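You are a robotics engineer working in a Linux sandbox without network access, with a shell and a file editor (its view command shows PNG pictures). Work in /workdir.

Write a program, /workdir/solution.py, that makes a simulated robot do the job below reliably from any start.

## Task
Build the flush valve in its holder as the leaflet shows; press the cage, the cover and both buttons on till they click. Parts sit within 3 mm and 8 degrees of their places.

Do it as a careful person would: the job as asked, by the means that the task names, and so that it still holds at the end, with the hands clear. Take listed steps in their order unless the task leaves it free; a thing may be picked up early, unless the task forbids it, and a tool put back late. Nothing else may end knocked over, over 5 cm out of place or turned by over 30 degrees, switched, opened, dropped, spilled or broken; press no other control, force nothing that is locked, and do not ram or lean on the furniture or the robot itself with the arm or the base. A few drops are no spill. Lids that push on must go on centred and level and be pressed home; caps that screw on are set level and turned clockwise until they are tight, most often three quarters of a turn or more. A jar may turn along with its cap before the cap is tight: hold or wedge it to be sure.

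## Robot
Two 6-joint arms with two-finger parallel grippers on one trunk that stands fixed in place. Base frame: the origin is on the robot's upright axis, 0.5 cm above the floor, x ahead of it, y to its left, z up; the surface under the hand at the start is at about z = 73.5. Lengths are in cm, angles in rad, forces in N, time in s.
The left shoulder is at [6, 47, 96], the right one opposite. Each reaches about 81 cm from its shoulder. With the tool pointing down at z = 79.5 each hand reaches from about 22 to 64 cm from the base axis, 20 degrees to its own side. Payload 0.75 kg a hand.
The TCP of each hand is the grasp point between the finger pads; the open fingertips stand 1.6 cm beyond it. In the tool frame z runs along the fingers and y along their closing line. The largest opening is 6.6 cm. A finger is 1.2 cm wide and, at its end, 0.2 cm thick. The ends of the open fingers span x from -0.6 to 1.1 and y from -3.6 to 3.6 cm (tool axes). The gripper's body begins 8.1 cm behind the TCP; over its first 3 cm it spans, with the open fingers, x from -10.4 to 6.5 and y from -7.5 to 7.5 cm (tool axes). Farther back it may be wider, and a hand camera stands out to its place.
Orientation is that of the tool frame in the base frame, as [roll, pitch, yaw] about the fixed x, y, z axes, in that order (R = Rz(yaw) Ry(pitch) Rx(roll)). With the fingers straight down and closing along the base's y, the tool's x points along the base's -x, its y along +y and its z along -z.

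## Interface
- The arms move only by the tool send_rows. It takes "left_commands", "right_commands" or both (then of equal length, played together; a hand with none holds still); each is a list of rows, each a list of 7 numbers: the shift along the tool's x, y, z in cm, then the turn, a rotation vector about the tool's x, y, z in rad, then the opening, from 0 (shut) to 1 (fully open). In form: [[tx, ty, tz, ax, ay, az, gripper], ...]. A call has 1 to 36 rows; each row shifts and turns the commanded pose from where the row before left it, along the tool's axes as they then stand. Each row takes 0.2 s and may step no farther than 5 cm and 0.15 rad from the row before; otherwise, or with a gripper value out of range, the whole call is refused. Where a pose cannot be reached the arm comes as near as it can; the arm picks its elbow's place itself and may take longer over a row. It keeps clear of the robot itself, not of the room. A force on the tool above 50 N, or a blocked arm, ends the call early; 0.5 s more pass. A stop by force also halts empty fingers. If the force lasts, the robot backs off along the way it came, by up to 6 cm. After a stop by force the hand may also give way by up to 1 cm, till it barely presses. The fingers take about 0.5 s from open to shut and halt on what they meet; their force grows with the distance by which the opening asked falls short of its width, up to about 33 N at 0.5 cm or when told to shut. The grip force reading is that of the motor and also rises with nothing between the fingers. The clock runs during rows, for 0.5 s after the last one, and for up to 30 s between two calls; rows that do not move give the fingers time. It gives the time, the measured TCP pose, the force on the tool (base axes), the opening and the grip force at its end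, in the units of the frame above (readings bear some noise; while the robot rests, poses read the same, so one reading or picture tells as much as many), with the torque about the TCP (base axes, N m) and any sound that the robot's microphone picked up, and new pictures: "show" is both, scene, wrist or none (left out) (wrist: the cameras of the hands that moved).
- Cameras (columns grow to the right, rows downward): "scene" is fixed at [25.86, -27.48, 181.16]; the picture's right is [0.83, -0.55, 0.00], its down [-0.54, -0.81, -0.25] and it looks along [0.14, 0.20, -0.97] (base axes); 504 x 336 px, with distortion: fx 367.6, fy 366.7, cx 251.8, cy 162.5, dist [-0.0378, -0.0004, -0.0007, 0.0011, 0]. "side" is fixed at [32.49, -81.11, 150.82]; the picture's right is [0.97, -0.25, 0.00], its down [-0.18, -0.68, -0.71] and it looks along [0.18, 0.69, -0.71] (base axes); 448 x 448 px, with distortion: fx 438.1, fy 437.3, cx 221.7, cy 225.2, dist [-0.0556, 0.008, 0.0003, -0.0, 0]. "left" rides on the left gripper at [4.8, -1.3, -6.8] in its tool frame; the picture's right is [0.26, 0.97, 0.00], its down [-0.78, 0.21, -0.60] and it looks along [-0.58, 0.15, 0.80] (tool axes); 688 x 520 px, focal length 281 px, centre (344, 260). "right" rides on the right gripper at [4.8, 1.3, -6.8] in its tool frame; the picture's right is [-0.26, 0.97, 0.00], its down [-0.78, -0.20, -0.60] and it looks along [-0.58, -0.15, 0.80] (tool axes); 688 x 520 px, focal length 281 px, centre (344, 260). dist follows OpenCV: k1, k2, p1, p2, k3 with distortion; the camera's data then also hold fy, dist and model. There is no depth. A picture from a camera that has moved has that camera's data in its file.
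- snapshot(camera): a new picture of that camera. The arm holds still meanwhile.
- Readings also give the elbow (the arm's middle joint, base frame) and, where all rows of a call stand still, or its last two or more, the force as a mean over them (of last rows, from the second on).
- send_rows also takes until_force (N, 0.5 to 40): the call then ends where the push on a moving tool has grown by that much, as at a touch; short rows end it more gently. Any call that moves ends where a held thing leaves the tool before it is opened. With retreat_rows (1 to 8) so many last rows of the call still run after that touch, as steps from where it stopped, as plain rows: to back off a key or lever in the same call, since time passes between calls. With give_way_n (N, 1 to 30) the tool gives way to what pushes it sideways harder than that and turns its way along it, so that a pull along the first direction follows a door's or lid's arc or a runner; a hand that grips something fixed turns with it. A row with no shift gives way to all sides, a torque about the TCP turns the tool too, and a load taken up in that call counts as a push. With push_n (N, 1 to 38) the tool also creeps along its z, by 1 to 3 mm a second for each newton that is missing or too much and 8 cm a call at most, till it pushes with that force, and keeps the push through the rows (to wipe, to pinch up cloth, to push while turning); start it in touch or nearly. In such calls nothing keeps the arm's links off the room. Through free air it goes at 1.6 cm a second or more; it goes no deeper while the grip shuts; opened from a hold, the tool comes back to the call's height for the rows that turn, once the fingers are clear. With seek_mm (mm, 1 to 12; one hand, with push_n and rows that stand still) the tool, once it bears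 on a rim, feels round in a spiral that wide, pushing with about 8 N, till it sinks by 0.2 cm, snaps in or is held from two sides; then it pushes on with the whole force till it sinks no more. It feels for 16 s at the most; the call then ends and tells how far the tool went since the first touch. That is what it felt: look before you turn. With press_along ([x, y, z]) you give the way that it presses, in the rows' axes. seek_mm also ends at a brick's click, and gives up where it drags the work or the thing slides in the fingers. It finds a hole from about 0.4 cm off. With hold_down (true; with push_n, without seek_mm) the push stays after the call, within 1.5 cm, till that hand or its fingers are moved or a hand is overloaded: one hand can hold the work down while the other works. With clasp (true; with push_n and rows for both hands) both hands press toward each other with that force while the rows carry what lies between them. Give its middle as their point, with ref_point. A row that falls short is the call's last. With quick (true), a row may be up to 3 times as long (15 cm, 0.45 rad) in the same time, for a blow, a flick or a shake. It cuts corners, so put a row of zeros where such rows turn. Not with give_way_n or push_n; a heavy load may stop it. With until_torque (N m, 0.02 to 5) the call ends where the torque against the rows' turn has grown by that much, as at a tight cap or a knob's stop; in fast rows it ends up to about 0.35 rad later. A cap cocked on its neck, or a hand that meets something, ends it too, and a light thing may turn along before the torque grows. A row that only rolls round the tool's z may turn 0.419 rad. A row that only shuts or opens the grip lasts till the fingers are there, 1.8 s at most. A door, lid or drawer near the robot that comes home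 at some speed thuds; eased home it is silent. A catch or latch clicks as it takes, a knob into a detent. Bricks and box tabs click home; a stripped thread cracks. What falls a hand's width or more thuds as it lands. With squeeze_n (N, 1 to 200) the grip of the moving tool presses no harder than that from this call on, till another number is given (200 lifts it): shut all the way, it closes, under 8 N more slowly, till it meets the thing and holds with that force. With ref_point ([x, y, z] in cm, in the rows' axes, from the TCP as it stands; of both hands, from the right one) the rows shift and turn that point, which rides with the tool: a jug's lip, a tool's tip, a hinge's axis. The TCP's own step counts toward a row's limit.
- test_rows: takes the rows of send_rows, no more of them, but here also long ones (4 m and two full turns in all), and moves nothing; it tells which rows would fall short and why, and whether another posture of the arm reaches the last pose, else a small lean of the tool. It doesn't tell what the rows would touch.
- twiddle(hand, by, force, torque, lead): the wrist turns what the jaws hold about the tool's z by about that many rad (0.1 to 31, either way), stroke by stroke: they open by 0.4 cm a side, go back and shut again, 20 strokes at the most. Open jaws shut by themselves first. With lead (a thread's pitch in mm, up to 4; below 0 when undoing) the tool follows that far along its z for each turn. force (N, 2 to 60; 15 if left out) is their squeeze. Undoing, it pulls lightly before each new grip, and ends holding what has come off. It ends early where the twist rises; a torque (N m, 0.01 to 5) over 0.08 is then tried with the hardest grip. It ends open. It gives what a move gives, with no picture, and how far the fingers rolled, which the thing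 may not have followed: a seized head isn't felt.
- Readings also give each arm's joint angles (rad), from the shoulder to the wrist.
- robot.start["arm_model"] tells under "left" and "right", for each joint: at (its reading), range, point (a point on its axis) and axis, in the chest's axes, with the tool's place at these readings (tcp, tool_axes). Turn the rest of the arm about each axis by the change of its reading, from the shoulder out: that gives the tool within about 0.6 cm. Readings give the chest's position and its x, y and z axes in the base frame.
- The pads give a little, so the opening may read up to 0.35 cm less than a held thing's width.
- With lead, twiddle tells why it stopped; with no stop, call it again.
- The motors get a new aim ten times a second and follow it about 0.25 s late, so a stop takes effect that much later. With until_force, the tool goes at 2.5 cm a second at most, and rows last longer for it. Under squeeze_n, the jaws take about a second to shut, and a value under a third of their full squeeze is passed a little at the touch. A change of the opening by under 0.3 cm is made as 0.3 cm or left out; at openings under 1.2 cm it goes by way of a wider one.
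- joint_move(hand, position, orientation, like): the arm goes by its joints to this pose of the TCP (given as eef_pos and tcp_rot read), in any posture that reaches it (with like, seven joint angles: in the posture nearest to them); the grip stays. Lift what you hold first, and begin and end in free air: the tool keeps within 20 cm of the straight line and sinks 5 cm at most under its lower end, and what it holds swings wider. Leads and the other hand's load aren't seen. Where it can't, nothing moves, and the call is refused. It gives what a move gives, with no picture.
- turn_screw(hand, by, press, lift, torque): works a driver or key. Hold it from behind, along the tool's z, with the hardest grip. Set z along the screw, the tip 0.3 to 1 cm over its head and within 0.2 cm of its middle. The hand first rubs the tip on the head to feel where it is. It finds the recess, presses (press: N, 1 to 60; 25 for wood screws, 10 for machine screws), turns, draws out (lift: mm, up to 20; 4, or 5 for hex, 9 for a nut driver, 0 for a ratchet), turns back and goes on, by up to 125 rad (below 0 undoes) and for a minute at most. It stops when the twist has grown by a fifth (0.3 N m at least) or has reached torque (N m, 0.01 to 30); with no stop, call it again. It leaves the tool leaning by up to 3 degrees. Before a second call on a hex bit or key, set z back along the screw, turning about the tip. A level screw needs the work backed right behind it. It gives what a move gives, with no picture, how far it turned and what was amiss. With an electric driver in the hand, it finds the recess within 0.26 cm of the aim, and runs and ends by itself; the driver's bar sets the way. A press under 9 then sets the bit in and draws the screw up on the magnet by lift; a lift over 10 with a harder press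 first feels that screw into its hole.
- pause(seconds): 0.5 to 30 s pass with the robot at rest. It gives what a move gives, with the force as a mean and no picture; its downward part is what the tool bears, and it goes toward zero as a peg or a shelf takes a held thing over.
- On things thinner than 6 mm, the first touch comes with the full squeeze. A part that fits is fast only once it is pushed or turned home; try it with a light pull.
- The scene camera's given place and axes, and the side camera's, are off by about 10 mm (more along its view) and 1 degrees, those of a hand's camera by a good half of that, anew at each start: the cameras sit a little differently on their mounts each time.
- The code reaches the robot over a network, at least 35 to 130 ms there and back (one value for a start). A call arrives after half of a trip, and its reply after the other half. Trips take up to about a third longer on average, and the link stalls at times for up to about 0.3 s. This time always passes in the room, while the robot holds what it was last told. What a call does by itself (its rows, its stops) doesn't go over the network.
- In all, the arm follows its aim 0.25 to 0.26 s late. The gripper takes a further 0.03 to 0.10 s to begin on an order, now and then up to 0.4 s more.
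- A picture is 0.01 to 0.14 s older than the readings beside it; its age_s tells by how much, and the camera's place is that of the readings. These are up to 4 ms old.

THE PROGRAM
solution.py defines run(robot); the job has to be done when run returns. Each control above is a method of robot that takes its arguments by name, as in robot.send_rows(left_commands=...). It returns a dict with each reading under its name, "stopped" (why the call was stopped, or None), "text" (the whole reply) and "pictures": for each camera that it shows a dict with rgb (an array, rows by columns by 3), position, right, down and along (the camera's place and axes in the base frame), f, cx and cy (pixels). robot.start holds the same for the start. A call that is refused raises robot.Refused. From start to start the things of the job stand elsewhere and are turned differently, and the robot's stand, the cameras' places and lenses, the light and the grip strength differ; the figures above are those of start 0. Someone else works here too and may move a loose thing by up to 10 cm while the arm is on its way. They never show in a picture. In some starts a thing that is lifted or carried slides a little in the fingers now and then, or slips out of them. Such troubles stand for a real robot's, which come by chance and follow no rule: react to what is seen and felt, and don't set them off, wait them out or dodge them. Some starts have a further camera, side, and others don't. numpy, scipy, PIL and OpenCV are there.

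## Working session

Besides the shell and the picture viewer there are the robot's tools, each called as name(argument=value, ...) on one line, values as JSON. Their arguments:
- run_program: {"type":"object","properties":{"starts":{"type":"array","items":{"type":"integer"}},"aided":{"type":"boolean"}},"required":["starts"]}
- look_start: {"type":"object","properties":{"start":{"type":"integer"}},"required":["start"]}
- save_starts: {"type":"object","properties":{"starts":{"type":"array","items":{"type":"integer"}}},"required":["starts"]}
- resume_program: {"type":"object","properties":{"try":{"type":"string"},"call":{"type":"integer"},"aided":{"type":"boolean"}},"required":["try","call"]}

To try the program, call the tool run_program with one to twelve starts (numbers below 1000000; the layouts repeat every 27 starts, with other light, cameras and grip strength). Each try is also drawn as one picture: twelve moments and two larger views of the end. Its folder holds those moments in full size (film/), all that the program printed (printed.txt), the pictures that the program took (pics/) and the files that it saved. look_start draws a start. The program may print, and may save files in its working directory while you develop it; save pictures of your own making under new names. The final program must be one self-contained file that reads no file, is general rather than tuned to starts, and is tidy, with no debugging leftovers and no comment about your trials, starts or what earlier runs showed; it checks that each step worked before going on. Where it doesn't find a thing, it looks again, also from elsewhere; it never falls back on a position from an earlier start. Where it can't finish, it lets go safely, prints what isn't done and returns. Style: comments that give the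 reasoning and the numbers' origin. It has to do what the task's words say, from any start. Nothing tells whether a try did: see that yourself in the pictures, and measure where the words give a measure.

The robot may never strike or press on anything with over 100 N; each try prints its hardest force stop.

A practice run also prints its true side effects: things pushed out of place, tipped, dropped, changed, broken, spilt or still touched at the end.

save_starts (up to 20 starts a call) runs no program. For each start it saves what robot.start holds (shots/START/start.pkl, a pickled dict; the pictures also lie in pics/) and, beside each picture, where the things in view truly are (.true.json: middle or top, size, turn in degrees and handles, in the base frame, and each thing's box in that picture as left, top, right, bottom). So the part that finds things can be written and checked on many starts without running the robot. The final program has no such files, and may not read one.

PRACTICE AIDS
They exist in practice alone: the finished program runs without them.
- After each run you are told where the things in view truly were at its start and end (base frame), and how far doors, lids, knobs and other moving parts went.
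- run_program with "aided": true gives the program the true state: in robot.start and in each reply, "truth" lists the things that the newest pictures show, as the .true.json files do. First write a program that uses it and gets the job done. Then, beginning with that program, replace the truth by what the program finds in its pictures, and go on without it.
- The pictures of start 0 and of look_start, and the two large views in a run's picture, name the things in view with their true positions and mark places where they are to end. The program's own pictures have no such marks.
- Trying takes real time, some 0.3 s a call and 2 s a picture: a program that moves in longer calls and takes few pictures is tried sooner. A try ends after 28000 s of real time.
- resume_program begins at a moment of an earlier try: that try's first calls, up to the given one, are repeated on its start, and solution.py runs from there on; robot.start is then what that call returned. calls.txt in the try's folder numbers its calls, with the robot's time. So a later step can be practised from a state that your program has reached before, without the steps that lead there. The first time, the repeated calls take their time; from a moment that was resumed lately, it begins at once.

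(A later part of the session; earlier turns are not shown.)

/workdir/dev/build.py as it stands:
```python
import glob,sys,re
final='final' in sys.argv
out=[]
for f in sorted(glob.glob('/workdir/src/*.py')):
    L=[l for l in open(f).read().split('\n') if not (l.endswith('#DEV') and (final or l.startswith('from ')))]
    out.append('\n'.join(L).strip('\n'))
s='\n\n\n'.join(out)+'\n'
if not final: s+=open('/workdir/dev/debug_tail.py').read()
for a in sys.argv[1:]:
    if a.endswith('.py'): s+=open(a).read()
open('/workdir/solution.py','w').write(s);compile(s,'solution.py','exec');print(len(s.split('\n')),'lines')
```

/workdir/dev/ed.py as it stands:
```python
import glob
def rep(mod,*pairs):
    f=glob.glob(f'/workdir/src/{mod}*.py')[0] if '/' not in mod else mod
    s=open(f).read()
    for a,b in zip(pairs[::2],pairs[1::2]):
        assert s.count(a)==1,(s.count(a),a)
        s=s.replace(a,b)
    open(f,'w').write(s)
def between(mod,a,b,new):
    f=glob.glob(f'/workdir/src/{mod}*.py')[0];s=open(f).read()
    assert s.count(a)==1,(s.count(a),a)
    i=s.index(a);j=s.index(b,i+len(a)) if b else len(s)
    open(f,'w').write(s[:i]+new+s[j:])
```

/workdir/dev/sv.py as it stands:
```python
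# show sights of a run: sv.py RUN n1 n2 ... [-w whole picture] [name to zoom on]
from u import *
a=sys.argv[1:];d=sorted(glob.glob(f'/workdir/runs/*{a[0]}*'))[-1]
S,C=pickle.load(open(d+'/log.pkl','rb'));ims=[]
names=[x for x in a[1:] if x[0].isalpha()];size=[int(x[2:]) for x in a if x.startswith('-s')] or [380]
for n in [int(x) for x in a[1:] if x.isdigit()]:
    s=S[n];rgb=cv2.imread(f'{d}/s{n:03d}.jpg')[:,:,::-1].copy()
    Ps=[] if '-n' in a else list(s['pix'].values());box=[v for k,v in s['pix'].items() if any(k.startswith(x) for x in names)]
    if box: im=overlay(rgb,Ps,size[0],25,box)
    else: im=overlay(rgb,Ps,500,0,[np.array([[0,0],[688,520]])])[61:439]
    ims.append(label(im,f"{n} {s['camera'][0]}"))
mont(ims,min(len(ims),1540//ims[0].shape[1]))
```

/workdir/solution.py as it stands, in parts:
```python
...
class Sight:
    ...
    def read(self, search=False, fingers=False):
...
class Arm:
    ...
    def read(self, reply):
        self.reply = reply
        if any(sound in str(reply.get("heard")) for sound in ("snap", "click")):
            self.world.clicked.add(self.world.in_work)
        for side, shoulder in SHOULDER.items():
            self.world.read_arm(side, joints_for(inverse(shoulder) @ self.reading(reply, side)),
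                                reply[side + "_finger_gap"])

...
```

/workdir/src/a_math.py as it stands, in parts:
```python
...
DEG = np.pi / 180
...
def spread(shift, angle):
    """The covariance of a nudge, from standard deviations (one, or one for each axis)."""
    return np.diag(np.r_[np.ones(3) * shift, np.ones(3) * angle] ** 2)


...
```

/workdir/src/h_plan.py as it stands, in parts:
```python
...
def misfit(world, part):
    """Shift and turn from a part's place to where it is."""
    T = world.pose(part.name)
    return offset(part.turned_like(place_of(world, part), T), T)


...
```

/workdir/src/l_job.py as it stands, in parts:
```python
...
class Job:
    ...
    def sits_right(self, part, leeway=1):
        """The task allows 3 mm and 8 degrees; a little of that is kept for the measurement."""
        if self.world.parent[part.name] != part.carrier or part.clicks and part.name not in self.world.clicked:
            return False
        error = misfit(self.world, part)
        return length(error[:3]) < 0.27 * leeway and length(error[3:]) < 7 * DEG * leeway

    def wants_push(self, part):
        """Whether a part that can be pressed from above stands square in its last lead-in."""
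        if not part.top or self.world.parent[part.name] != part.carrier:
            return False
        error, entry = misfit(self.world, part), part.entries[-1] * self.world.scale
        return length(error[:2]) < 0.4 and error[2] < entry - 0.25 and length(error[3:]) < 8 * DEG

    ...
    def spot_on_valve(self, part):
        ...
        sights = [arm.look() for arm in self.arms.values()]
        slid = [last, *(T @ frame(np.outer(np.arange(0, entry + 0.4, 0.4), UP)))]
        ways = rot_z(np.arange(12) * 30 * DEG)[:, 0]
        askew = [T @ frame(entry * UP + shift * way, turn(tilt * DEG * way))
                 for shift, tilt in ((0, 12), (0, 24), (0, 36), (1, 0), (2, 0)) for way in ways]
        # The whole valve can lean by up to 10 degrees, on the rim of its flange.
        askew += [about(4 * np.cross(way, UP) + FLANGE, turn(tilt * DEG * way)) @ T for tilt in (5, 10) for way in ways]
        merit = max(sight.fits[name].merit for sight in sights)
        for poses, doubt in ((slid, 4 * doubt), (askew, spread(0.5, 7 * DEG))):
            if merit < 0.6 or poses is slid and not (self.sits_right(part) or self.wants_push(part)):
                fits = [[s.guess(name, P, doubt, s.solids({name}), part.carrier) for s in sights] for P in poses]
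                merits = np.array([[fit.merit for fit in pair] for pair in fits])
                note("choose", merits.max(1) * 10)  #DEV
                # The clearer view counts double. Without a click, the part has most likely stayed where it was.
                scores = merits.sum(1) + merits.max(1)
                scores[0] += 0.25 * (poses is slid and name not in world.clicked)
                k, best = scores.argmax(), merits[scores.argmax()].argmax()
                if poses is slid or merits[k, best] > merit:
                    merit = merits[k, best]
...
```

```bash
cd /workdir && cat dev/tspot.py; echo ----; cat dev/refit.py | head -40; echo ---; cat src/g_sight.py | sed -n 1,230p
```

```text
# tspot.py RUN part n : replays spot_on_valve on sights n, n+1
from u import *
import l_job
from l_job import *
d,S,C=load_run(sys.argv[1]);name=sys.argv[2];n=int(sys.argv[3])
w=world_of(S[n],False);w.value[name]=inverse(world_of(S[n-1]).pose(PARTS[name].carrier))@world_of(S[n-1]).pose(name)
class A:
    def __init__(s,k): s.k=k
    def look(s):
        g=Sight(w,picture_of(d,S[s.k]),S[s.k]['camera'].split()[0]);g.read();G.append(g);return g
G=[];j=Job.__new__(Job);j.world=w;j.arms={0:A(n),1:A(n+1)};j.clicked=set()
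t=time.time();j.spot_on_valve(PARTS[name]);print(time.time()-t,w.missing)
mont([overlay(g.picture.rgb,[g.fits[name]._pixels()[0]],300) for g in G],2)
----
# refit.py NAME RUN... : fits the decimal literals in a shape's source text (equal texts are tied)
from u import *
import ast,re,e_parts,copy
name=sys.argv[1];runs=[a for a in sys.argv[2:] if a[0].isdigit()]
src=open('/workdir/src/e_parts.py').read()
node=[n for n in ast.parse(src).body if isinstance(n,ast.Assign) and getattr(n.targets[0],'id','')=='SHAPES'][0].value
text=[ast.get_source_segment(src,v) for k,v in zip(node.keys,node.values) if k.value==name][0]
pat=r'(?<![=\d])\d+\.\d+';keys=list(dict.fromkeys(re.findall(pat,text)));x0=np.array([float(k) for k in keys]);x=x0.copy()
def fill(x,f=repr): return re.sub(pat,lambda m:f(float(x[keys.index(m[0])])),text)
def make(x): return eval('('+fill(x)+')',vars(e_parts))
V=[]
for run in runs:
  for d in sorted(glob.glob(f'/workdir/runs/{run}*')):
    S,C=pickle.load(open(d+'/log.pkl','rb'))
    for s in S:
        if name in s['sup'] and s['sup'][name][0]>.45 and s['sup'][name][2]>60:
            w=World();w.__dict__.update(s['before']);w.__dict__.update(s['after'])
            if length(w.seen_from(s['camera'],name)[0][:3,3])<27: V.append((d,s,w))
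V=[V[i] for i in np.unique(np.linspace(0,len(V)-1,70).astype(int))];W=[]
for d,s,w in V:
    si=Sight(w,picture_of(d,s),s['camera'][:-7]);T=w.seen_from(s['camera'],name)[0]
    W.append(dict(pic=si.picture,T=T,T0=T,others=si.solids((name,)),up=w.pose(s['camera'])[2,:3],s=w.scale,tag=f"{d[14:]} {s['n']}",held=w.parent[name] in SHOULDER))
for span in (4,3,3,2.5,2,2,2):
    sh=make(x);var=[]
    for k in range(len(x)):
        for e in(1e-7,-1e-7):
            v=make(x+e*np.eye(len(x))[k])
            if len(v.creases)==len(sh.creases) and len(v.walls)==len(sh.walls): break
        var.append((v,e))
    H=np.eye(len(x))/.02**2;g=H@(x0-x);back=[];res=[]
    for v in W:
        so=(sh,v['T'],v['s']);v['e']=e=Edges(v['pic'],so,[so]+v['others'],v['up']);way,w=e.match(v['pic'],e.pixel,span);res+=list(np.abs(way[w>.5]))
        w=w*e.weight/((span/3)**2+way**2)*.3;J=np.einsum('ij,ijk->ik',e.normal,pixel_motion(v['pic'],v['T'],e.local*v['s']));eye=inverse(v['T'])[:3,3]/v['s']
        P=np.array([np.sum(J[:,:3]*(u.edges(eye)[0][e.index]-e.local)*v['s']/eps,1) for u,eps in var]).T
        Q=np.linalg.inv(spread(.03,.5*DEG));A=np.linalg.inv(J.T@(J*w[:,None])+Q);B=J.T@(P*w[:,None]);b=J.T@(w*way)+Q@offset(v['T'],v['T0'])
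        H+=P.T@(P*w[:,None])-B.T@A@B;g+=P.T@(w*way)-B.T@A@b;back.append((A,B,b))
    dx=np.linalg.solve(H,g);x+=dx
    for v,(A,B,b) in zip(W,back): v['T']=v['T']@nudge(A@(b-B@dx))
    print(round(np.median(res),3),end=' ')
print(name,len(W),' '.join(f'{k}>{a:.2f}' for k,a in zip(keys,x) if abs(a-float(k))>.012))
---
from f_world import *  #DEV


# ---------------------------------------------------------------------------
# Reading a picture: following what is known, and recognising what is not.
# ---------------------------------------------------------------------------
def muted(hue):
    """Cameras differ most in how strong a strong colour comes out, so those are all made alike."""
    return unit(hue) * 0.7 * np.tanh(length(hue) / 0.7)[..., None]


def grown(mask, border=0):
    """A mask made one pixel wider all round."""
    return cv2.dilate(mask.astype(np.uint8), np.ones((3, 3)), borderValue=border) > 0


def leading(guesses, most):
    """The best few of some guesses, which begin with their scores."""
    guesses = sorted(guesses, key=lambda guess: -guess[0])[:most]
    return [guess for guess in guesses if guess[0] > max(guesses[0][0] - 0.2, 0.3)]


class Sight:
    """What one picture adds to the world."""

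    def __init__(self, world, picture, side):
        self.world, self.picture, self.side, self.camera = world, picture, side, side + " camera"
        self.readings = [(side, world.joints[side], world.gap[side]) for side in SHOULDER]
        self.fits, self.seen, self.riddles = {}, set(), []

    def again(self):
        """Takes the world's arms back to the moment of this picture, to read it anew."""
        for reading in self.readings:
            self.world.read_arm(*reading)
        return Sight(self.world, self.picture, self.side)

    def read(self, search=False, fingers=False):
        if fingers:
            # The mount is least sure along the view, where an error isn't a mere shift of the outline.
            along = self.world.value[self.camera][:3, 2]
            self.follow(self.side, [np.r_[along * depth, 0, 0, 0, 0] for depth in (0, -0.8, 0.8, -1.6, 1.6)])
        doubted = set(self.world.missing)
        self.review()
        if search:
            # What failed to show from one side and shows from another may lie on another face than believed.
            for name in sorted(doubted & self.seen):
                self.confirm(PARTS[name])
            self.search()

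    def solids(self, without=()):
        back = inverse(self.world.pose(self.camera))
        return [(shape, back @ T, scale) for name, (shape, T, scale) in self.world.solids().items()
                if name not in without]

    def fit(self, name, shape, others, step=np.zeros(7)):
        world = self.world
        T, J = world.seen_from(self.camera, name)
        # Only what lies near the line of sight can hide it or stand behind it.
        line = apply(T, shape.middle)
        others = [(s, P, scale) for s, P, scale in others
                  if length(np.cross(apply(P, s.middle), unit(line)))
                  < s.radius + 2 + 1.3 * shape.radius * length(apply(P, s.middle)) / length(line)]
        solid = shape, T, 1 if name in SHOULDER else world.scale
        return Fit(self.picture, solid, others, world.pose(self.camera)[2, :3], J @ world.cov @ J.T, step)

    def accept(self, name, fit):
        self.world.learn(self.world.seen_from(self.camera, name)[1], fit)
        self.seen.add(name)
        self.fits[name] = fit

    def follow(self, name, steps=(np.zeros(7),)):
        """Refines a known pose, starting from each of some guesses. Gives the best fit, taken or not."""
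        shape = SHAPES.get(name) or hand_shapes(self.world.gap[name])[0]
        others = self.solids({name} | self.world.missing)
        fit = max((self.fit(name, shape, others, step) for step in steps), key=lambda f: f.merit)
        # An outline laid on the wrong edges seldom finds 0.4 of its own; the right ones give 0.6 to 0.9.
        if fit.merit > (0.6 if name in self.world.missing else 0.4):
            self.accept(name, fit)
        return fit

    def follow_held(self, name):
        """Follows a part in a hand from several guesses, since its edges have like ones close beside them."""
        # A spin of 3.5 degrees lays one edge of a cage's rib on the next.
        steps = [np.eye(7)[5] * spin * DEG for spin in ((0, -3.5, 3.5) if PARTS[name].folds else (0,))]
        if self.world.parent[name] != self.side:
            # The other hand's camera judges distance by size alone. It may have missed
            # a slide between the pads of 1 mm, or a pivot of the long pipe by 2 degrees.
            A, pivot = adjoint(inverse(self.world.value[name]) @ frame(PAD)), SHAPES[name].height * DEG / 6
            self.world.loosen(name, A @ spread((0.1, 0, 0.1), (0, pivot, 0)) @ A.T)
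            steps += [np.r_[A[:, 4] * pivot * k, 0] for k in (-1.5, 1.5)]
        return self.follow(name, steps)

    def review(self):
        """Follows all known things, those that look largest first. Loose ones that fail to show go missing."""
        world = self.world
        eye = world.pose(self.camera)[:3, 3]
        for name in sorted(world.things, key=lambda n: length(world.pose(n)[:3, 3] - eye) / SHAPES[n].radius):
            self.fits[name] = fit = self.follow_held(name) if world.parent[name] in SHOULDER else self.follow(name)
            if name in self.seen:
                world.missing.discard(name)
            elif world.loose(name) and fit.amount > 40 and fit.support < 0.25 and length(fit.solid[1][:3, 3]) < 45:
                world.missing.add(name)

    def guess(self, name, T, doubt, others, parent=None):
        """Tries a part at a pose, without learning from it."""
        self.world.put("guess", T, doubt, parent)
        return self.fit("guess", SHAPES[name], others)

    def mark_score(self, fit):
        """How plainly a button shows the mark of the face that should be in view: its dot or its pocket."""
        shape, T, scale = fit.placed
        height = fit.edges.local[:, 2]
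        mark = (height == shape.height) | (height < 0)
        score = 0.5 * (fit.found[mark].mean() - 0.5) if fit.support and mark.any() else 0
        # The dot is mostly 0.4 to 0.9 darker, in log brightness, than the face all round it.
        rim = shape.points[shape.points[:, 2] == shape.height] * scale
        pixels = self.picture.project(np.array([apply(T, rim * (r, r, 1)) for r in (0.5, 1.45)]))
        rgb = cv2.remap(self.picture.rgb, pixels.astype(np.float32), None, cv2.INTER_LINEAR)
        inner, outer = np.log(rgb.mean(-1) + 8)
        return score + (T[:3, 2] @ unit(T[:3, 3]) < -0.3) * np.clip(np.percentile(outer - inner, 10) - 0.25, 0, 0.25)

    def confirm(self, part):
        """Checks a loose part against its look-alikes: itself turned or on another face, or the other button."""
        world, name = self.world, part.name
        if not world.loose(name) or name in world.missing or self.fits[name].amount < 20:
            return
        T, others = world.pose(name), self.solids({name} | world.missing)
        level = T[:3, 2 if abs(T[2, 2]) < 0.8 else 0]
        # Once a button has been in the hand, it can only be mistaken for the other one where that one lies.
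        kinds = [p for p in PARTS.values() if p is part or p.boxy and part.boxy and world.loose(p.name) and (
            name not in world.handled or p.name in world.things and length(offset(T, world.pose(p.name))[:3]) < 2)]
        rivals = [(kind, kind.resting(rot_z(yaw) @ rest, apply(T, part.shape.middle * world.scale), world.scale))
                  for kind in kinds for rest in kind.rests
                  for yaw in np.arctan2(level[1], level[0]) + np.arange(4) * 90 * DEG]
        rivals += [(part, T @ spin) for spin in part.false_spins if part.folds > 1 or abs(T[2, 2]) > 0.99]
        propped = world.propped(part, T)
        if propped and not part.reversible:
            rivals.append((part, T @ about(part.shape.skin.mean(0) * world.scale, rot_x(np.pi))))

        def score(rival):
            kind, pose = rival
            # The filter has bent the camera's place by a millimetre or two to suit what it believes.
            fit = self.guess(kind.name, pose, world.footing(kind, pose, 0.3, 8 * DEG) + spread(0.15, 0), others)
            # Standing upright is likeliest, and a button's mark settles the matter.
            mark = self.mark_score(fit) if kind.boxy else 0
            return fit.merit + 0.06 * (tilt_of(pose) < 0.1) + 0.04 * (pose is T) + mark + propped * fit.detail

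        kind, pose = max([(part, T)] + rivals, key=score)
        if kind is not part or length(offset(T, part.turned_like(pose, T))[3:]) > 0.25:
            note("confirm", name, tilt_of(T) / DEG, score((part, T)), kind.name, tilt_of(pose) / DEG, score((kind, pose)))  #DEV
            world.missing = (world.missing | {name}) - {kind.name}
            self.enter(kind.name, pose, world.missing)
        if self.fits[name].merit < 0.45 and self.fits[name].amount > 40:
            world.missing.add(name)

    def ground(self):
        """The rays of every second pixel, where they meet the table's plane, and which do so in reach."""
        C = self.world.pose(self.camera)
        columns, rows = np.meshgrid(*(np.arange(0, n, 2) for n in self.picture.size))
        rays = self.picture.rays(np.c_[columns.ravel(), rows.ravel()]).reshape(*rows.shape, 3)
        way = rays @ C[:3, :3].T
        spots = C[:3, 3] + way * C[2, 3] / np.maximum(-way[..., 2:], 1e-3)
        near = np.min([length(spots[..., :2] - T[:2, 3]) for T in SHOULDER.values()], 0) < 85
        return rays, spots, near & (length(spots - C[:3, 3]) < 70) & (spots[..., 0] > 10)

    def colours(self):
        """For every second pixel: log colour, the table's colour there, and whether the robot hides it."""
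        rays, spots, near = self.ground
        robot = first_hit(self.solids(PARTS), rays.reshape(-1, 3))[1].reshape(near.shape) >= 0
        robot = grown(grown(robot))
        image = np.log(cv2.GaussianBlur(self.picture.rgb.astype(np.float32), (0, 0), 1)[::2, ::2] + 8) @ OPPONENT.T
        # Most of what is in reach is bare table; its shade drifts slowly over the picture.
        usable = near & ~robot
        middle = usable & (np.abs(spots[..., 0] - 45) < 22)
        table = np.zeros_like(image) + np.median(image[middle if middle.any() else ~robot], 0)
        for tolerance in (0.07, 0.05, 0.04):
            step = image - table
            bare = (usable & (length(step[..., 1:]) < tolerance) & (np.abs(step[..., 0]) < 0.35)).astype(np.float32)
            table += (cv2.GaussianBlur(step * bare[..., None], (0, 0), 10)
                      / (cv2.GaussianBlur(bare, (0, 0), 10)[..., None] + 0.01))
        return image, table, robot

    def covered(self):
        """Which pixels aren't bare table. A shadow darkens the table but keeps its hue."""
        image, table, _ = self.colours
        step = image - table
        contrast = np.max([length(step[..., 1:]) / 0.075, step[..., 0] / 0.3, step[..., 0] / -0.8], 0)
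        # The blurred fringe of a strong colour doesn't count.
        return contrast > np.maximum(1, 0.35 * cv2.dilate(contrast, np.ones((3, 3))))

    def backdrop(self):
        """Which pixels show something far wider than any part: the leaflet, the floor, a wall."""
        rays, spots, _ = self.ground
        labels = cv2.connectedComponents((~self.covered & ~self.colours[2]).astype(np.uint8))[1]
        wide = (labels == 0) | (np.bincount(labels.ravel())[labels] < 1500)
        depth = length(spots - self.world.pose(self.camera)[:3, 3]) / length(rays)
        # A disc of this radius (in pixels of the half-size picture) is too wide for the holder.
        radius = 7.0 * self.picture.f / 2 / np.minimum(depth, 60)
        cores = cv2.distanceTransform(wide.astype(np.uint8), cv2.DIST_L2, 5) > radius
        return wide & (cv2.distanceTransform((~cores).astype(np.uint8), cv2.DIST_L2, 5) < radius + 2)

    def blobs(self, known):
        """The patches that are neither table, robot nor a known thing, the largest first.

        With each come the pixels that can't tell, and whether most of its outline is in view.
        """
        rays, spots, near = self.ground
        solids = self.solids([name for name in self.world.solids() if name not in known])
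        robot, things = self.colours[2], grown((first_hit(solids, rays.reshape(-1, 3))[1] >= 0).reshape(near.shape))
        mask = ~grown(~grown(self.covered & ~(robot | things | self.backdrop)))
        labels = cv2.connectedComponents(mask.astype(np.uint8))[1]
        rim = mask & grown(~mask, border=1)
        # The shares of an outline that may be lost to the robot or the frame, to the backdrop and to other things.
        losses = ((grown(robot, border=1), 0.15), (grown(self.backdrop), 0.33), (grown(things), 0.5))
        eye, found = self.world.pose(self.camera)[:3, 3], []
        for label in np.flatnonzero(np.bincount(labels.ravel())[1:] > 15) + 1:
            blob = labels == label
            # Its size square to the line of sight: from a button's end face up to the holder, in cm2.
            area = np.sum((length(spots[blob] - eye) * 2 / self.picture.f) ** 2 / length(rays[blob]) ** 3)
            loss = max(lost[blob & rim].mean() / most for lost, most in losses)
            if near[blob].mean() > 0.5 and 1.5 < area < 400 and loss < 2:
                found.append((area, blob, robot | things, loss < 1))
        return [entry[1:] for entry in sorted(found, key=lambda entry: -entry[0])]

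    def spots_under(self, cells, height):
        """Where the lines of sight through some of every second pixel come down to a height."""
```

```bash
cd /workdir && dev/py dev/sv.py 047_start457 163 164 165 166 cage -s300
```

```text
(no output)
```

View /tmp/a.png

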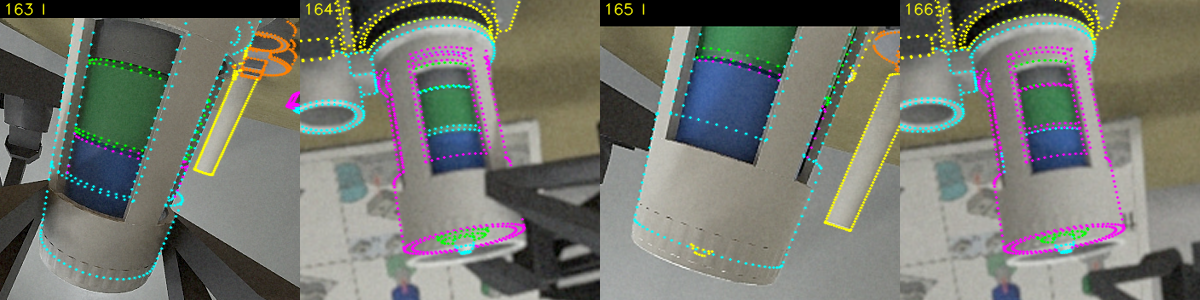

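```bash
cd /workdir && cat > /tmp/e.py <<'EOF'
from ed import *
rep('l_job', '''        for poses, doubt in ((slid, 4 * doubt), (askew, spread(0.5, 7 * DEG))):
            if merit < 0.6 or poses is slid and not (self.sits_right(part) or self.wants_push(part)):
''', '''        # Upright edges match at any height, so a part that seems sunk too far, or locked too high, is checked too.
        pending = self.wants_push(part) and name not in world.clicked and misfit(world, part)[2] > -0.27
        for poses, doubt in ((slid, 4 * doubt), (askew, spread(0.5, 7 * DEG))):
            if merit < 0.6 or poses is slid and not (self.sits_right(part) or pending):
''')
EOF
dev/py /tmp/e.py; sed -i 's/^G=\[\];j=Job/w.clicked=set(sys.argv[4:])\nG=[];j=Job/' dev/tspot.py; dev/py dev/tspot.py 047_start457 cage 165 cage; grep -n "false_shifts" -B3 -A6 src/e_parts.py
```

```text
choose [8.09 8.18 8.19 8.05 6.04 5.45 3.99 4.3  3.83 3.96 3.36 3.3  3.08 2.39 3.59 3.67 3.74 3.05 3.89]
placed [8.18 5.95] [ 1.12  0.18  0.27  0.16 -1.49 -3.13]
2.8434855937957764 set()
99-        # A mostly round part matches a picture fairly well at any of these turns from the true one.
100-        self.false_spins = frame(R=rot_z(np.arange(15, 360 // folds if folds and not self.boxy else 0, 15) * DEG))
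101-        # So does the long, smooth pipe at any of these shifts along itself.
102:        self.false_shifts = frame(np.outer(0.4 * np.arange(-6, 7) if name == "pipe" else (), UP))
103-        self.carrier = "holder" if host == "holder" else "seat"
104-
105-    def turned_like(self, T, other):
106-        """The pose T, turned as near to another as leaves the part looking the same."""
107-        yaw = yaw_of(inverse(T) @ other)
108-        return T @ frame(R=rot_z(yaw - (wrap(yaw, 2 * np.pi / self.folds) if self.folds else 0)))
```

View /tmp/a.png

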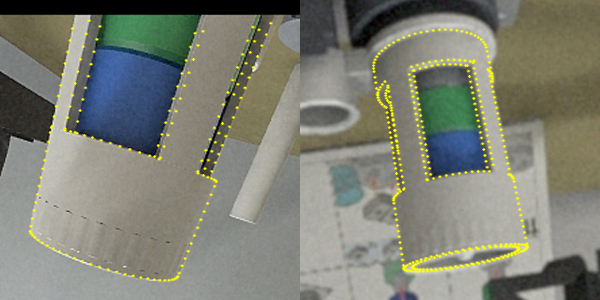

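```bash
cd /workdir && cp -r src bak/src_047 && python3 dev/build.py final && python3 dev/lint.py; awk 'length>120{print FILENAME": "FNR": "length}' solution.py; grep -n -i -E "note\(|DEV|truth|pickle|open\(|imwrite|traceback|\bstart [0-9]|trial|\brun(s)? show|earlier run|practice|debug|TODO" solution.py; sed -n 1,45p solution.py; python3 -c "import solution"
```

```text
2606 lines
longest [115, 115, 115, 115, 115, 115, 116, 116, 116, 116, 116, 116, 116, 116, 116, 117, 117, 117, 117, 117, 117, 118, 118, 118, 118, 119, 120, 120, 120, 120]
103:    """The covariance of a nudge, from standard deviations (one, or one for each axis)."""
335:        """How strongly each expected edge shows at each of its trial pixels (edges x trials x 2)."""
"""Builds the flush valve in its holder, part by part in the leaflet's order.

The parts fit within about a millimetre, while an arm's readings are off by several. So all
is steered by the two hands' cameras:

1. Survey. The hands look over the table. Each part is recognised by laying a model of its
   shape on a picture's edges, and one Kalman filter learns from all views where the parts
   lie, how large the kit is, and by how much the arms and cameras are off.
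2. Fetch. A planner picks the hand and grip that suit both where a part lies and where it
   goes. If no grip does, the part is set down on the way and taken differently.
3. Fit. The other hand's camera watches from the side while the part is lined up, led in and
   pressed home. The cage, the cover and the buttons are pressed until they click.
4. Check. Both cameras measure how the part sits before the next one is begun. After any
   setback the hands are emptied, and the part is looked for anew and tried again.
"""
import collections
import contextlib
import copy
import functools
import itertools

import cv2
import numpy as np
from scipy.spatial import ConvexHull, KDTree
from scipy.spatial.transform import Rotation

# ---------------------------------------------------------------------------
# Frames. A pose is a 4 x 4 matrix; lengths are in cm and angles in rad.
# Most helpers also take stacks of their arguments.
# ---------------------------------------------------------------------------
DEG = np.pi / 180
UP = np.array([0.0, 0.0, 1.0])


def rot(axis, angle):
    i, j = (axis + 1) % 3, (axis + 2) % 3
    R = np.zeros(np.shape(angle) + (3, 3))
    R[..., axis, axis] = 1
    R[..., i, i] = R[..., j, j] = np.cos(angle)
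    R[..., j, i] = np.sin(angle)
    R[..., i, j] = -R[..., j, i]
    return R


rot_x, rot_y, rot_z = (functools.partial(rot, axis) for axis in range(3))
```

```bash
cd /workdir && python3 - <<'EOF'
import tokenize,io
src=open('solution.py').read()
out=[]
for t in tokenize.generate_tokens(io.StringIO(src).readline):
    if t.type==tokenize.COMMENT and not t.string.startswith('# ---'):
        out.append(f"{t.start[0]} {t.string[2:]}")
print(len(out)); print('\n'.join(out))
EOF
```

```text
174
28 Frames. A pose is a 4 x 4 matrix; lengths are in cm and angles in rad.
29 Most helpers also take stacks of their arguments.
132 Solids: turned profiles and blocks, with their edges and a ray test.
194 Each crease sample holds its point, its direction and both faces' normals.
215 Of the points in each 7 mm cube, the outermost is kept.
234 A turned wall's outline lies where its normal is square to the line of sight.
275 Of the cone's two roots, the one where the ray enters the material.
298 Pictures, and the edges that a solid should show in them.
300 Brightness and two colour differences, from red, green and blue.
302 The kind of colour that lies behind an outline; only the sense of the step to it is used.
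322 Most of a picture is plain, so the median gradient measures its grain.
365 A sample lifted 0.2 mm off its edge is in view if nothing lies before it.
372 The faces 1.5 px to either side tell the colour step. Light comes from above:
373 upright walls are about 0.4 darker in log brightness than level faces.
384 Creases inside one smooth face (where two pieces of the model meet) don't show.
392 Samples closer together than 3 px see the same pixels and share their say.
437 Shadows and blur shift an outline by some 0.3 px, and fatten or thin it
438 by as much, which looks like a change of scale.
451 A match is trusted to a third of the span that was searched, strays less.
505 The robot's build: link lengths and joint ranges as in its arm model, the
506 hand as in its description and as its own camera shows it.
513 The elbow stays 20 degrees short of straight and the wrist 12 degrees, since
514 a straight joint would let the arm choose another posture than the planned one.
517 A motor's aim may lie beyond these, up to the joint's true end.
519 How hard each joint pulls toward its aim, in N cm per rad (from pressing on a fixed surface).
521 Push fits take up to about 28 N; the robot stops itself at 50 N.
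524 The shoulders stand on a deck. The robot keeps its hands off this x and z of the
525 deck's front edge, and this far from the shoulders' upright axes (found with test_rows).
527 The middle of the last square centimetre of a finger's pad, in the tool frame.
529 On the camera's side of the fingers: the corner of their tips, and the middle of their straight edges.
531 Midway between the two hands' cameras, in the tool frame.
606 rail
607 motors
608 bracket
611 The fingers' roots lie inside the knuckles, and show no edges.
622 The kit. The proportions were measured in close-up pictures; its actual size
623 is one common scale that the program measures anew. Each part's frame has z
624 along the valve's axis, from the part's foot, and x toward the overflow pipe.
627 Where along x the overflow pipe stands, and the cover's lugs for the big and the small button.
677 Grips are tried from all these sides of a part and at all these tilts to its axis.
679 Fingers that are to press on a part's top are first lined up this high over it.
703 Every second tilt takes the wall on the other side.
710 Lightly held rubber is pushed by the fingers' lowest corners, and cocks unless these lie on
711 its axis (at 45 degrees). Best of all, at 80 degrees, the fingers' edges lie flat on it.
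713 The point that has to meet the guide's axis.
716 A mostly round part matches a picture fairly well at any of these turns from the true one.
718 So does the long, smooth pipe at any of these shifts along itself.
757 It rests on a face of its hull if tipping it a little, whichever way, doesn't lower its middle.
787 In the leaflet's order. Places and entries follow from stacking the shapes above; grips lie
788 high enough for the fingers to clear the part's neighbours once it is home.
811 What is believed about the room: one Kalman filter over the arms' errors, the
812 cameras' mounts, the kit's scale and every part's pose. Its frame is the base
813 frame lowered onto the table top.
815 What is left of a tool's error once its arm's constant errors are known.
826 A click that is heard is put down to the part in work.
830 The description puts the table at about 73.5, give or take a centimetre or so.
940 The filter is linear: correcting an arm by an angle leaves errors of about its square, 40 cm out.
969 Reading a picture: following what is known, and recognising what is not.
1003 The mount is least sure along the view, where an error isn't a mere shift of the outline.
1009 What failed to show from one side and shows from another may lie on another face than believed.
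1022 Only what lies near the line of sight can hide it or stand behind it.
1040 An outline laid on the wrong edges seldom finds 0.4 of its own; the right ones give 0.6 to 0.9.
1047 A spin of 3.5 degrees lays one edge of a cage's rib on the next.
1050 The other hand's camera judges distance by size alone. It may have missed
1051 a slide between the pads of 1 mm, or a pivot of the long pipe by 2 degrees.
1079 The dot is mostly 0.4 to 0.9 darker, in log brightness, than the face all round it.
1093 Once a button has been in the hand, it can only be mistaken for the other one where that one lies.
1106 The filter has bent the camera's place by a millimetre or two to suit what it believes.
1108 Standing upright is likeliest, and a button's mark settles the matter.
1137 Most of what is in reach is bare table; its shade drifts slowly over the picture.
1154 The blurred fringe of a strong colour doesn't count.
1164 A disc of this radius (in pixels of the half-size picture) is too wide for the holder.
1180 The shares of an outline that may be lost to the robot or the frame, to the backdrop and to other things.
1185 Its size square to the line of sight: from a button's end face up to the holder, in cm2.
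1210 A coarse grid over the blob and as much again round it.
1227 What is hidden counts half against the match; but a part is bound to overlap what it leans on.
1241 Things stand upright more often than not.
1260 Bare table where the part should be counts heavily against it; beyond the frame nothing can be told.
1275 What looks smaller than 32 px square would find some edges that fit in any clutter.
1289 Right guesses score 1 to 1.3.
1304 Close looks are taken from up to 34 cm; what they show farther off is no clearer than before.
1315 A part that is believed to lie elsewhere needs a better score than it had.
1323 What stays unexplained is worth a closer look, twice so if it was seen whole.
1342 Planning: which hand takes a part how, where it changes its grip, from where
1343 the other hand watches, and the way through the air.
1345 Costs are in the units of strain(); setting a part down and taking it again is worth this many.
1347 Open fingers stand this much wider than their part: several times the arm's scatter on each side.
1349 A part this near to its place's axis is on its way in, or lies on its lead-in.
1351 The line of sight, in a hand's camera, through the half of its picture that the fingers leave free.
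1353 A grip is an index into the table of azimuths and tilts; kind is the part or the twin of it whose table is meant.
1378 The cage has no direction of its own.
1381 A pipe that stands too high counts against the funnel, and is pressed home along with it.
1446 What is right before the hand's lens runs out of the picture, and is placed poorly.
1461 With the camera on top the hand hides the work from the other one.
1463 Pads that close on a slant set a round part rolling when they lose it.
1468 Only the fingertips may come close to the table; the grip is then taken a little higher.
1482 Fingers that come to rest on a neighbour take the push off the part.
1507 Its points are scattered by 8 mm, as the survey may be some millimetres off.
1517 Near the table the tool tilts 45 degrees either way; the rest of a grip's tilt stays with the part.
1536 Of a lying part's two like ends, the one nearer to the robot is to go up.
1543 A part that is on its way in is pushed on as it sits; it is neither turned nor set down.
1544 One that has tipped over on a short lead-in is lifted off like a loose one.
1549 Fitting needs more care than fetching. Turns that leave the part looking the same will do.
1551 A hand that comes from the other arm's side leaves that one little room to watch.
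1558 It may be set down upright or, if it lies on its side, on that side again.
1564 Cost to go for each grip, over up to three stops; obstacles are only checked on the best route.
1599 The part leans round the pads' closing line.
1602 Let go, it tips on as long as that lowers its centre of mass; 5 degrees are kept in hand.
1611 Hard parts would bounce from higher up.
1643 The line of sight should pass 2 cm before the deck's edge.
1652 Two views tell most when they cross squarely.
1678 Cheapest path through the grid of progress and lift; climbing passes every lift on the way.
1692 It may begin or end in a tight spot, as long as that doesn't get tighter.
1699 Driving an arm. Its joints are soft and stick, so it is steered by joint.
1701 From moving the empty arm to and fro: a joint sags for each cm of its lever, and only
1702 turns once its aim leads by its friction, which also grows with the lever.
1723 The description gives about 5 mm, more along the view, and half a degree.
1766 lean: which way each joint bears against its friction (-1 to 1); drift: the lead left unexplained.
1778 A stop puts the commands of both arms back to where they stand.
1791 Effort is counted in rows; 0.12 rad keeps a row inside the limit of 0.15.
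1819 A trip ends in free air, so what is left over there can only be an error in the aim.
1823 Each move also has a scatter of its own, so only half of what is seen is put down to drift.
1824 What amounts to over a centimetre is no drift but a touch, which must not grow into a push.
1848 Going back up a little would only turn the shoulder's great friction round.
1881 The arm creeps on for a moment after a move; the picture's own place is the newest reading.
1900 Where it is hidden from this camera, the other one has to tell.
1924 Tips that have dropped past the rim of a wider part below would wedge on it and lift the
1925 valve out of its holder. So they go straight up first, and open wider if they grip anything.
1934 Finding the parts with the hands' cameras.
1936 Tool places 30 cm over the table (x, and y to the arm's own side) with the azimuth toward
1937 the middle and the tilt, in degrees. The first four cover what an arm can reach, and
1938 differ enough in posture to tell its joints' errors apart.
1960 The fingers show how the camera is mounted, best at more than one opening.
1965 The first pictures were read with arms that were some degrees off, so all are read again;
1966 first those with half-open fingers, whose outline is the hardest to mistake.
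2015 Putting one held part in its place, with the other hand's camera watching.
2017 The middle of the flange by which the seat lies on its gasket, in the seat's frame.
2034 The right pose leads the wrong ones by about 0.1 or more.
2045 Below these heights it is sure to be in each lead-in.
2091 Rubber bends in the grip, and then matches its model less well.
2119 Without a margin, the working hand is never sent away to make room for the watcher.
2133 Pushed hard onto a rim, a part makes the soft arm skid sideways.
2143 An arm that lags bears down with about 6 N a cm, but also sideways; so its lag is
2144 turned into a straight push for the next step, and slow going is met with short steps.
2176 If it is stuck although centred, the fit is a tight one and wants a firm push.
2177 Only rubber and catches need their full force right at the lead-in.
2194 Under a hard push the pads and the gasket give by up to 3 mm.
2201 Once the fingers slide on it, a harder push would only make them skid down its side.
2205 Drawn back a little, a jammed part comes free and can be squared up.
2214 With the valve hanging from it, the soft arm only rises once it pulls with a few newtons.
2243 A loose part that hangs is mostly just wedged by the hand, and drops home once it
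2244 is let go. Tight rubber stays where it is, and can then be taken with flat fingers.
2270 It may stand 2 mm higher than it looks; the click or the force ends the push.
2274 It has followed the fingers down, but its lead-in has kept it from following them sideways.
2282 The job: fetch, fit, check; after a setback, look afresh and go on.
2320 It has fallen off the valve, or was taken off again; the part that it met may have gone along.
2341 Either end of the way may be the tight one.
2369 200 lifts the limit. Rubber is held lightly, so that it stays round; a wide disc folds at about 8 N.
2371 The pads give by up to 3.5 mm. A part that is taken askew turns toward the pads.
2377 Closing has brought it to the middle between the pads, and square to them.
2399 It was let go leaning, and has tipped onto one face or another.
2422 The whole valve can lean by up to 10 degrees, on the rim of its flange.
2425 Upright edges match at any height, so a part that seems sunk too far, or locked too high, is checked too.
2431 The clearer view counts double. Without a click, the part has most likely stayed where it was.
2441 The dark holder's empty recess passes for the black gasket with a merit of up to 0.56.
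2452 The first arm sends the second one back, which then comes to its post from its own side.
2469 Should another press be needed, it comes from another side.
2505 A hand that slips off a part skids on by some centimetres.
2541 What has clicked is locked, and must not be forced.
2544 If three presses from above don't help, it is taken and squared up again.
2551 Whatever the trouble, a fresh look is the way on.
2572 Only these parts add much to the valve's height or width.
2578 The funnel and the buttons are the only parts that nothing holds down.
2600 The hands must be emptied and drawn back whatever went wrong.
```

```bash
cd /workdir && grep -n -i "trial" src/*.py; sed -i 's/at each of its trial pixels (edges x trials x 2)/at each of some pixels near it (edges x pixels x 2)/' src/c_view.py && python3 dev/build.py final && python3 dev/lint.py && cp solution.py bak/final_048.py && rm -rf __pycache__
```

```text
src/c_view.py:42:        """How strongly each expected edge shows at each of its trial pixels (edges x trials x 2)."""
2606 lines
longest [115, 115, 115, 115, 115, 115, 116, 116, 116, 116, 116, 116, 116, 116, 116, 117, 117, 117, 117, 117, 117, 118, 118, 118, 118, 119, 120, 120, 120, 120]
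```

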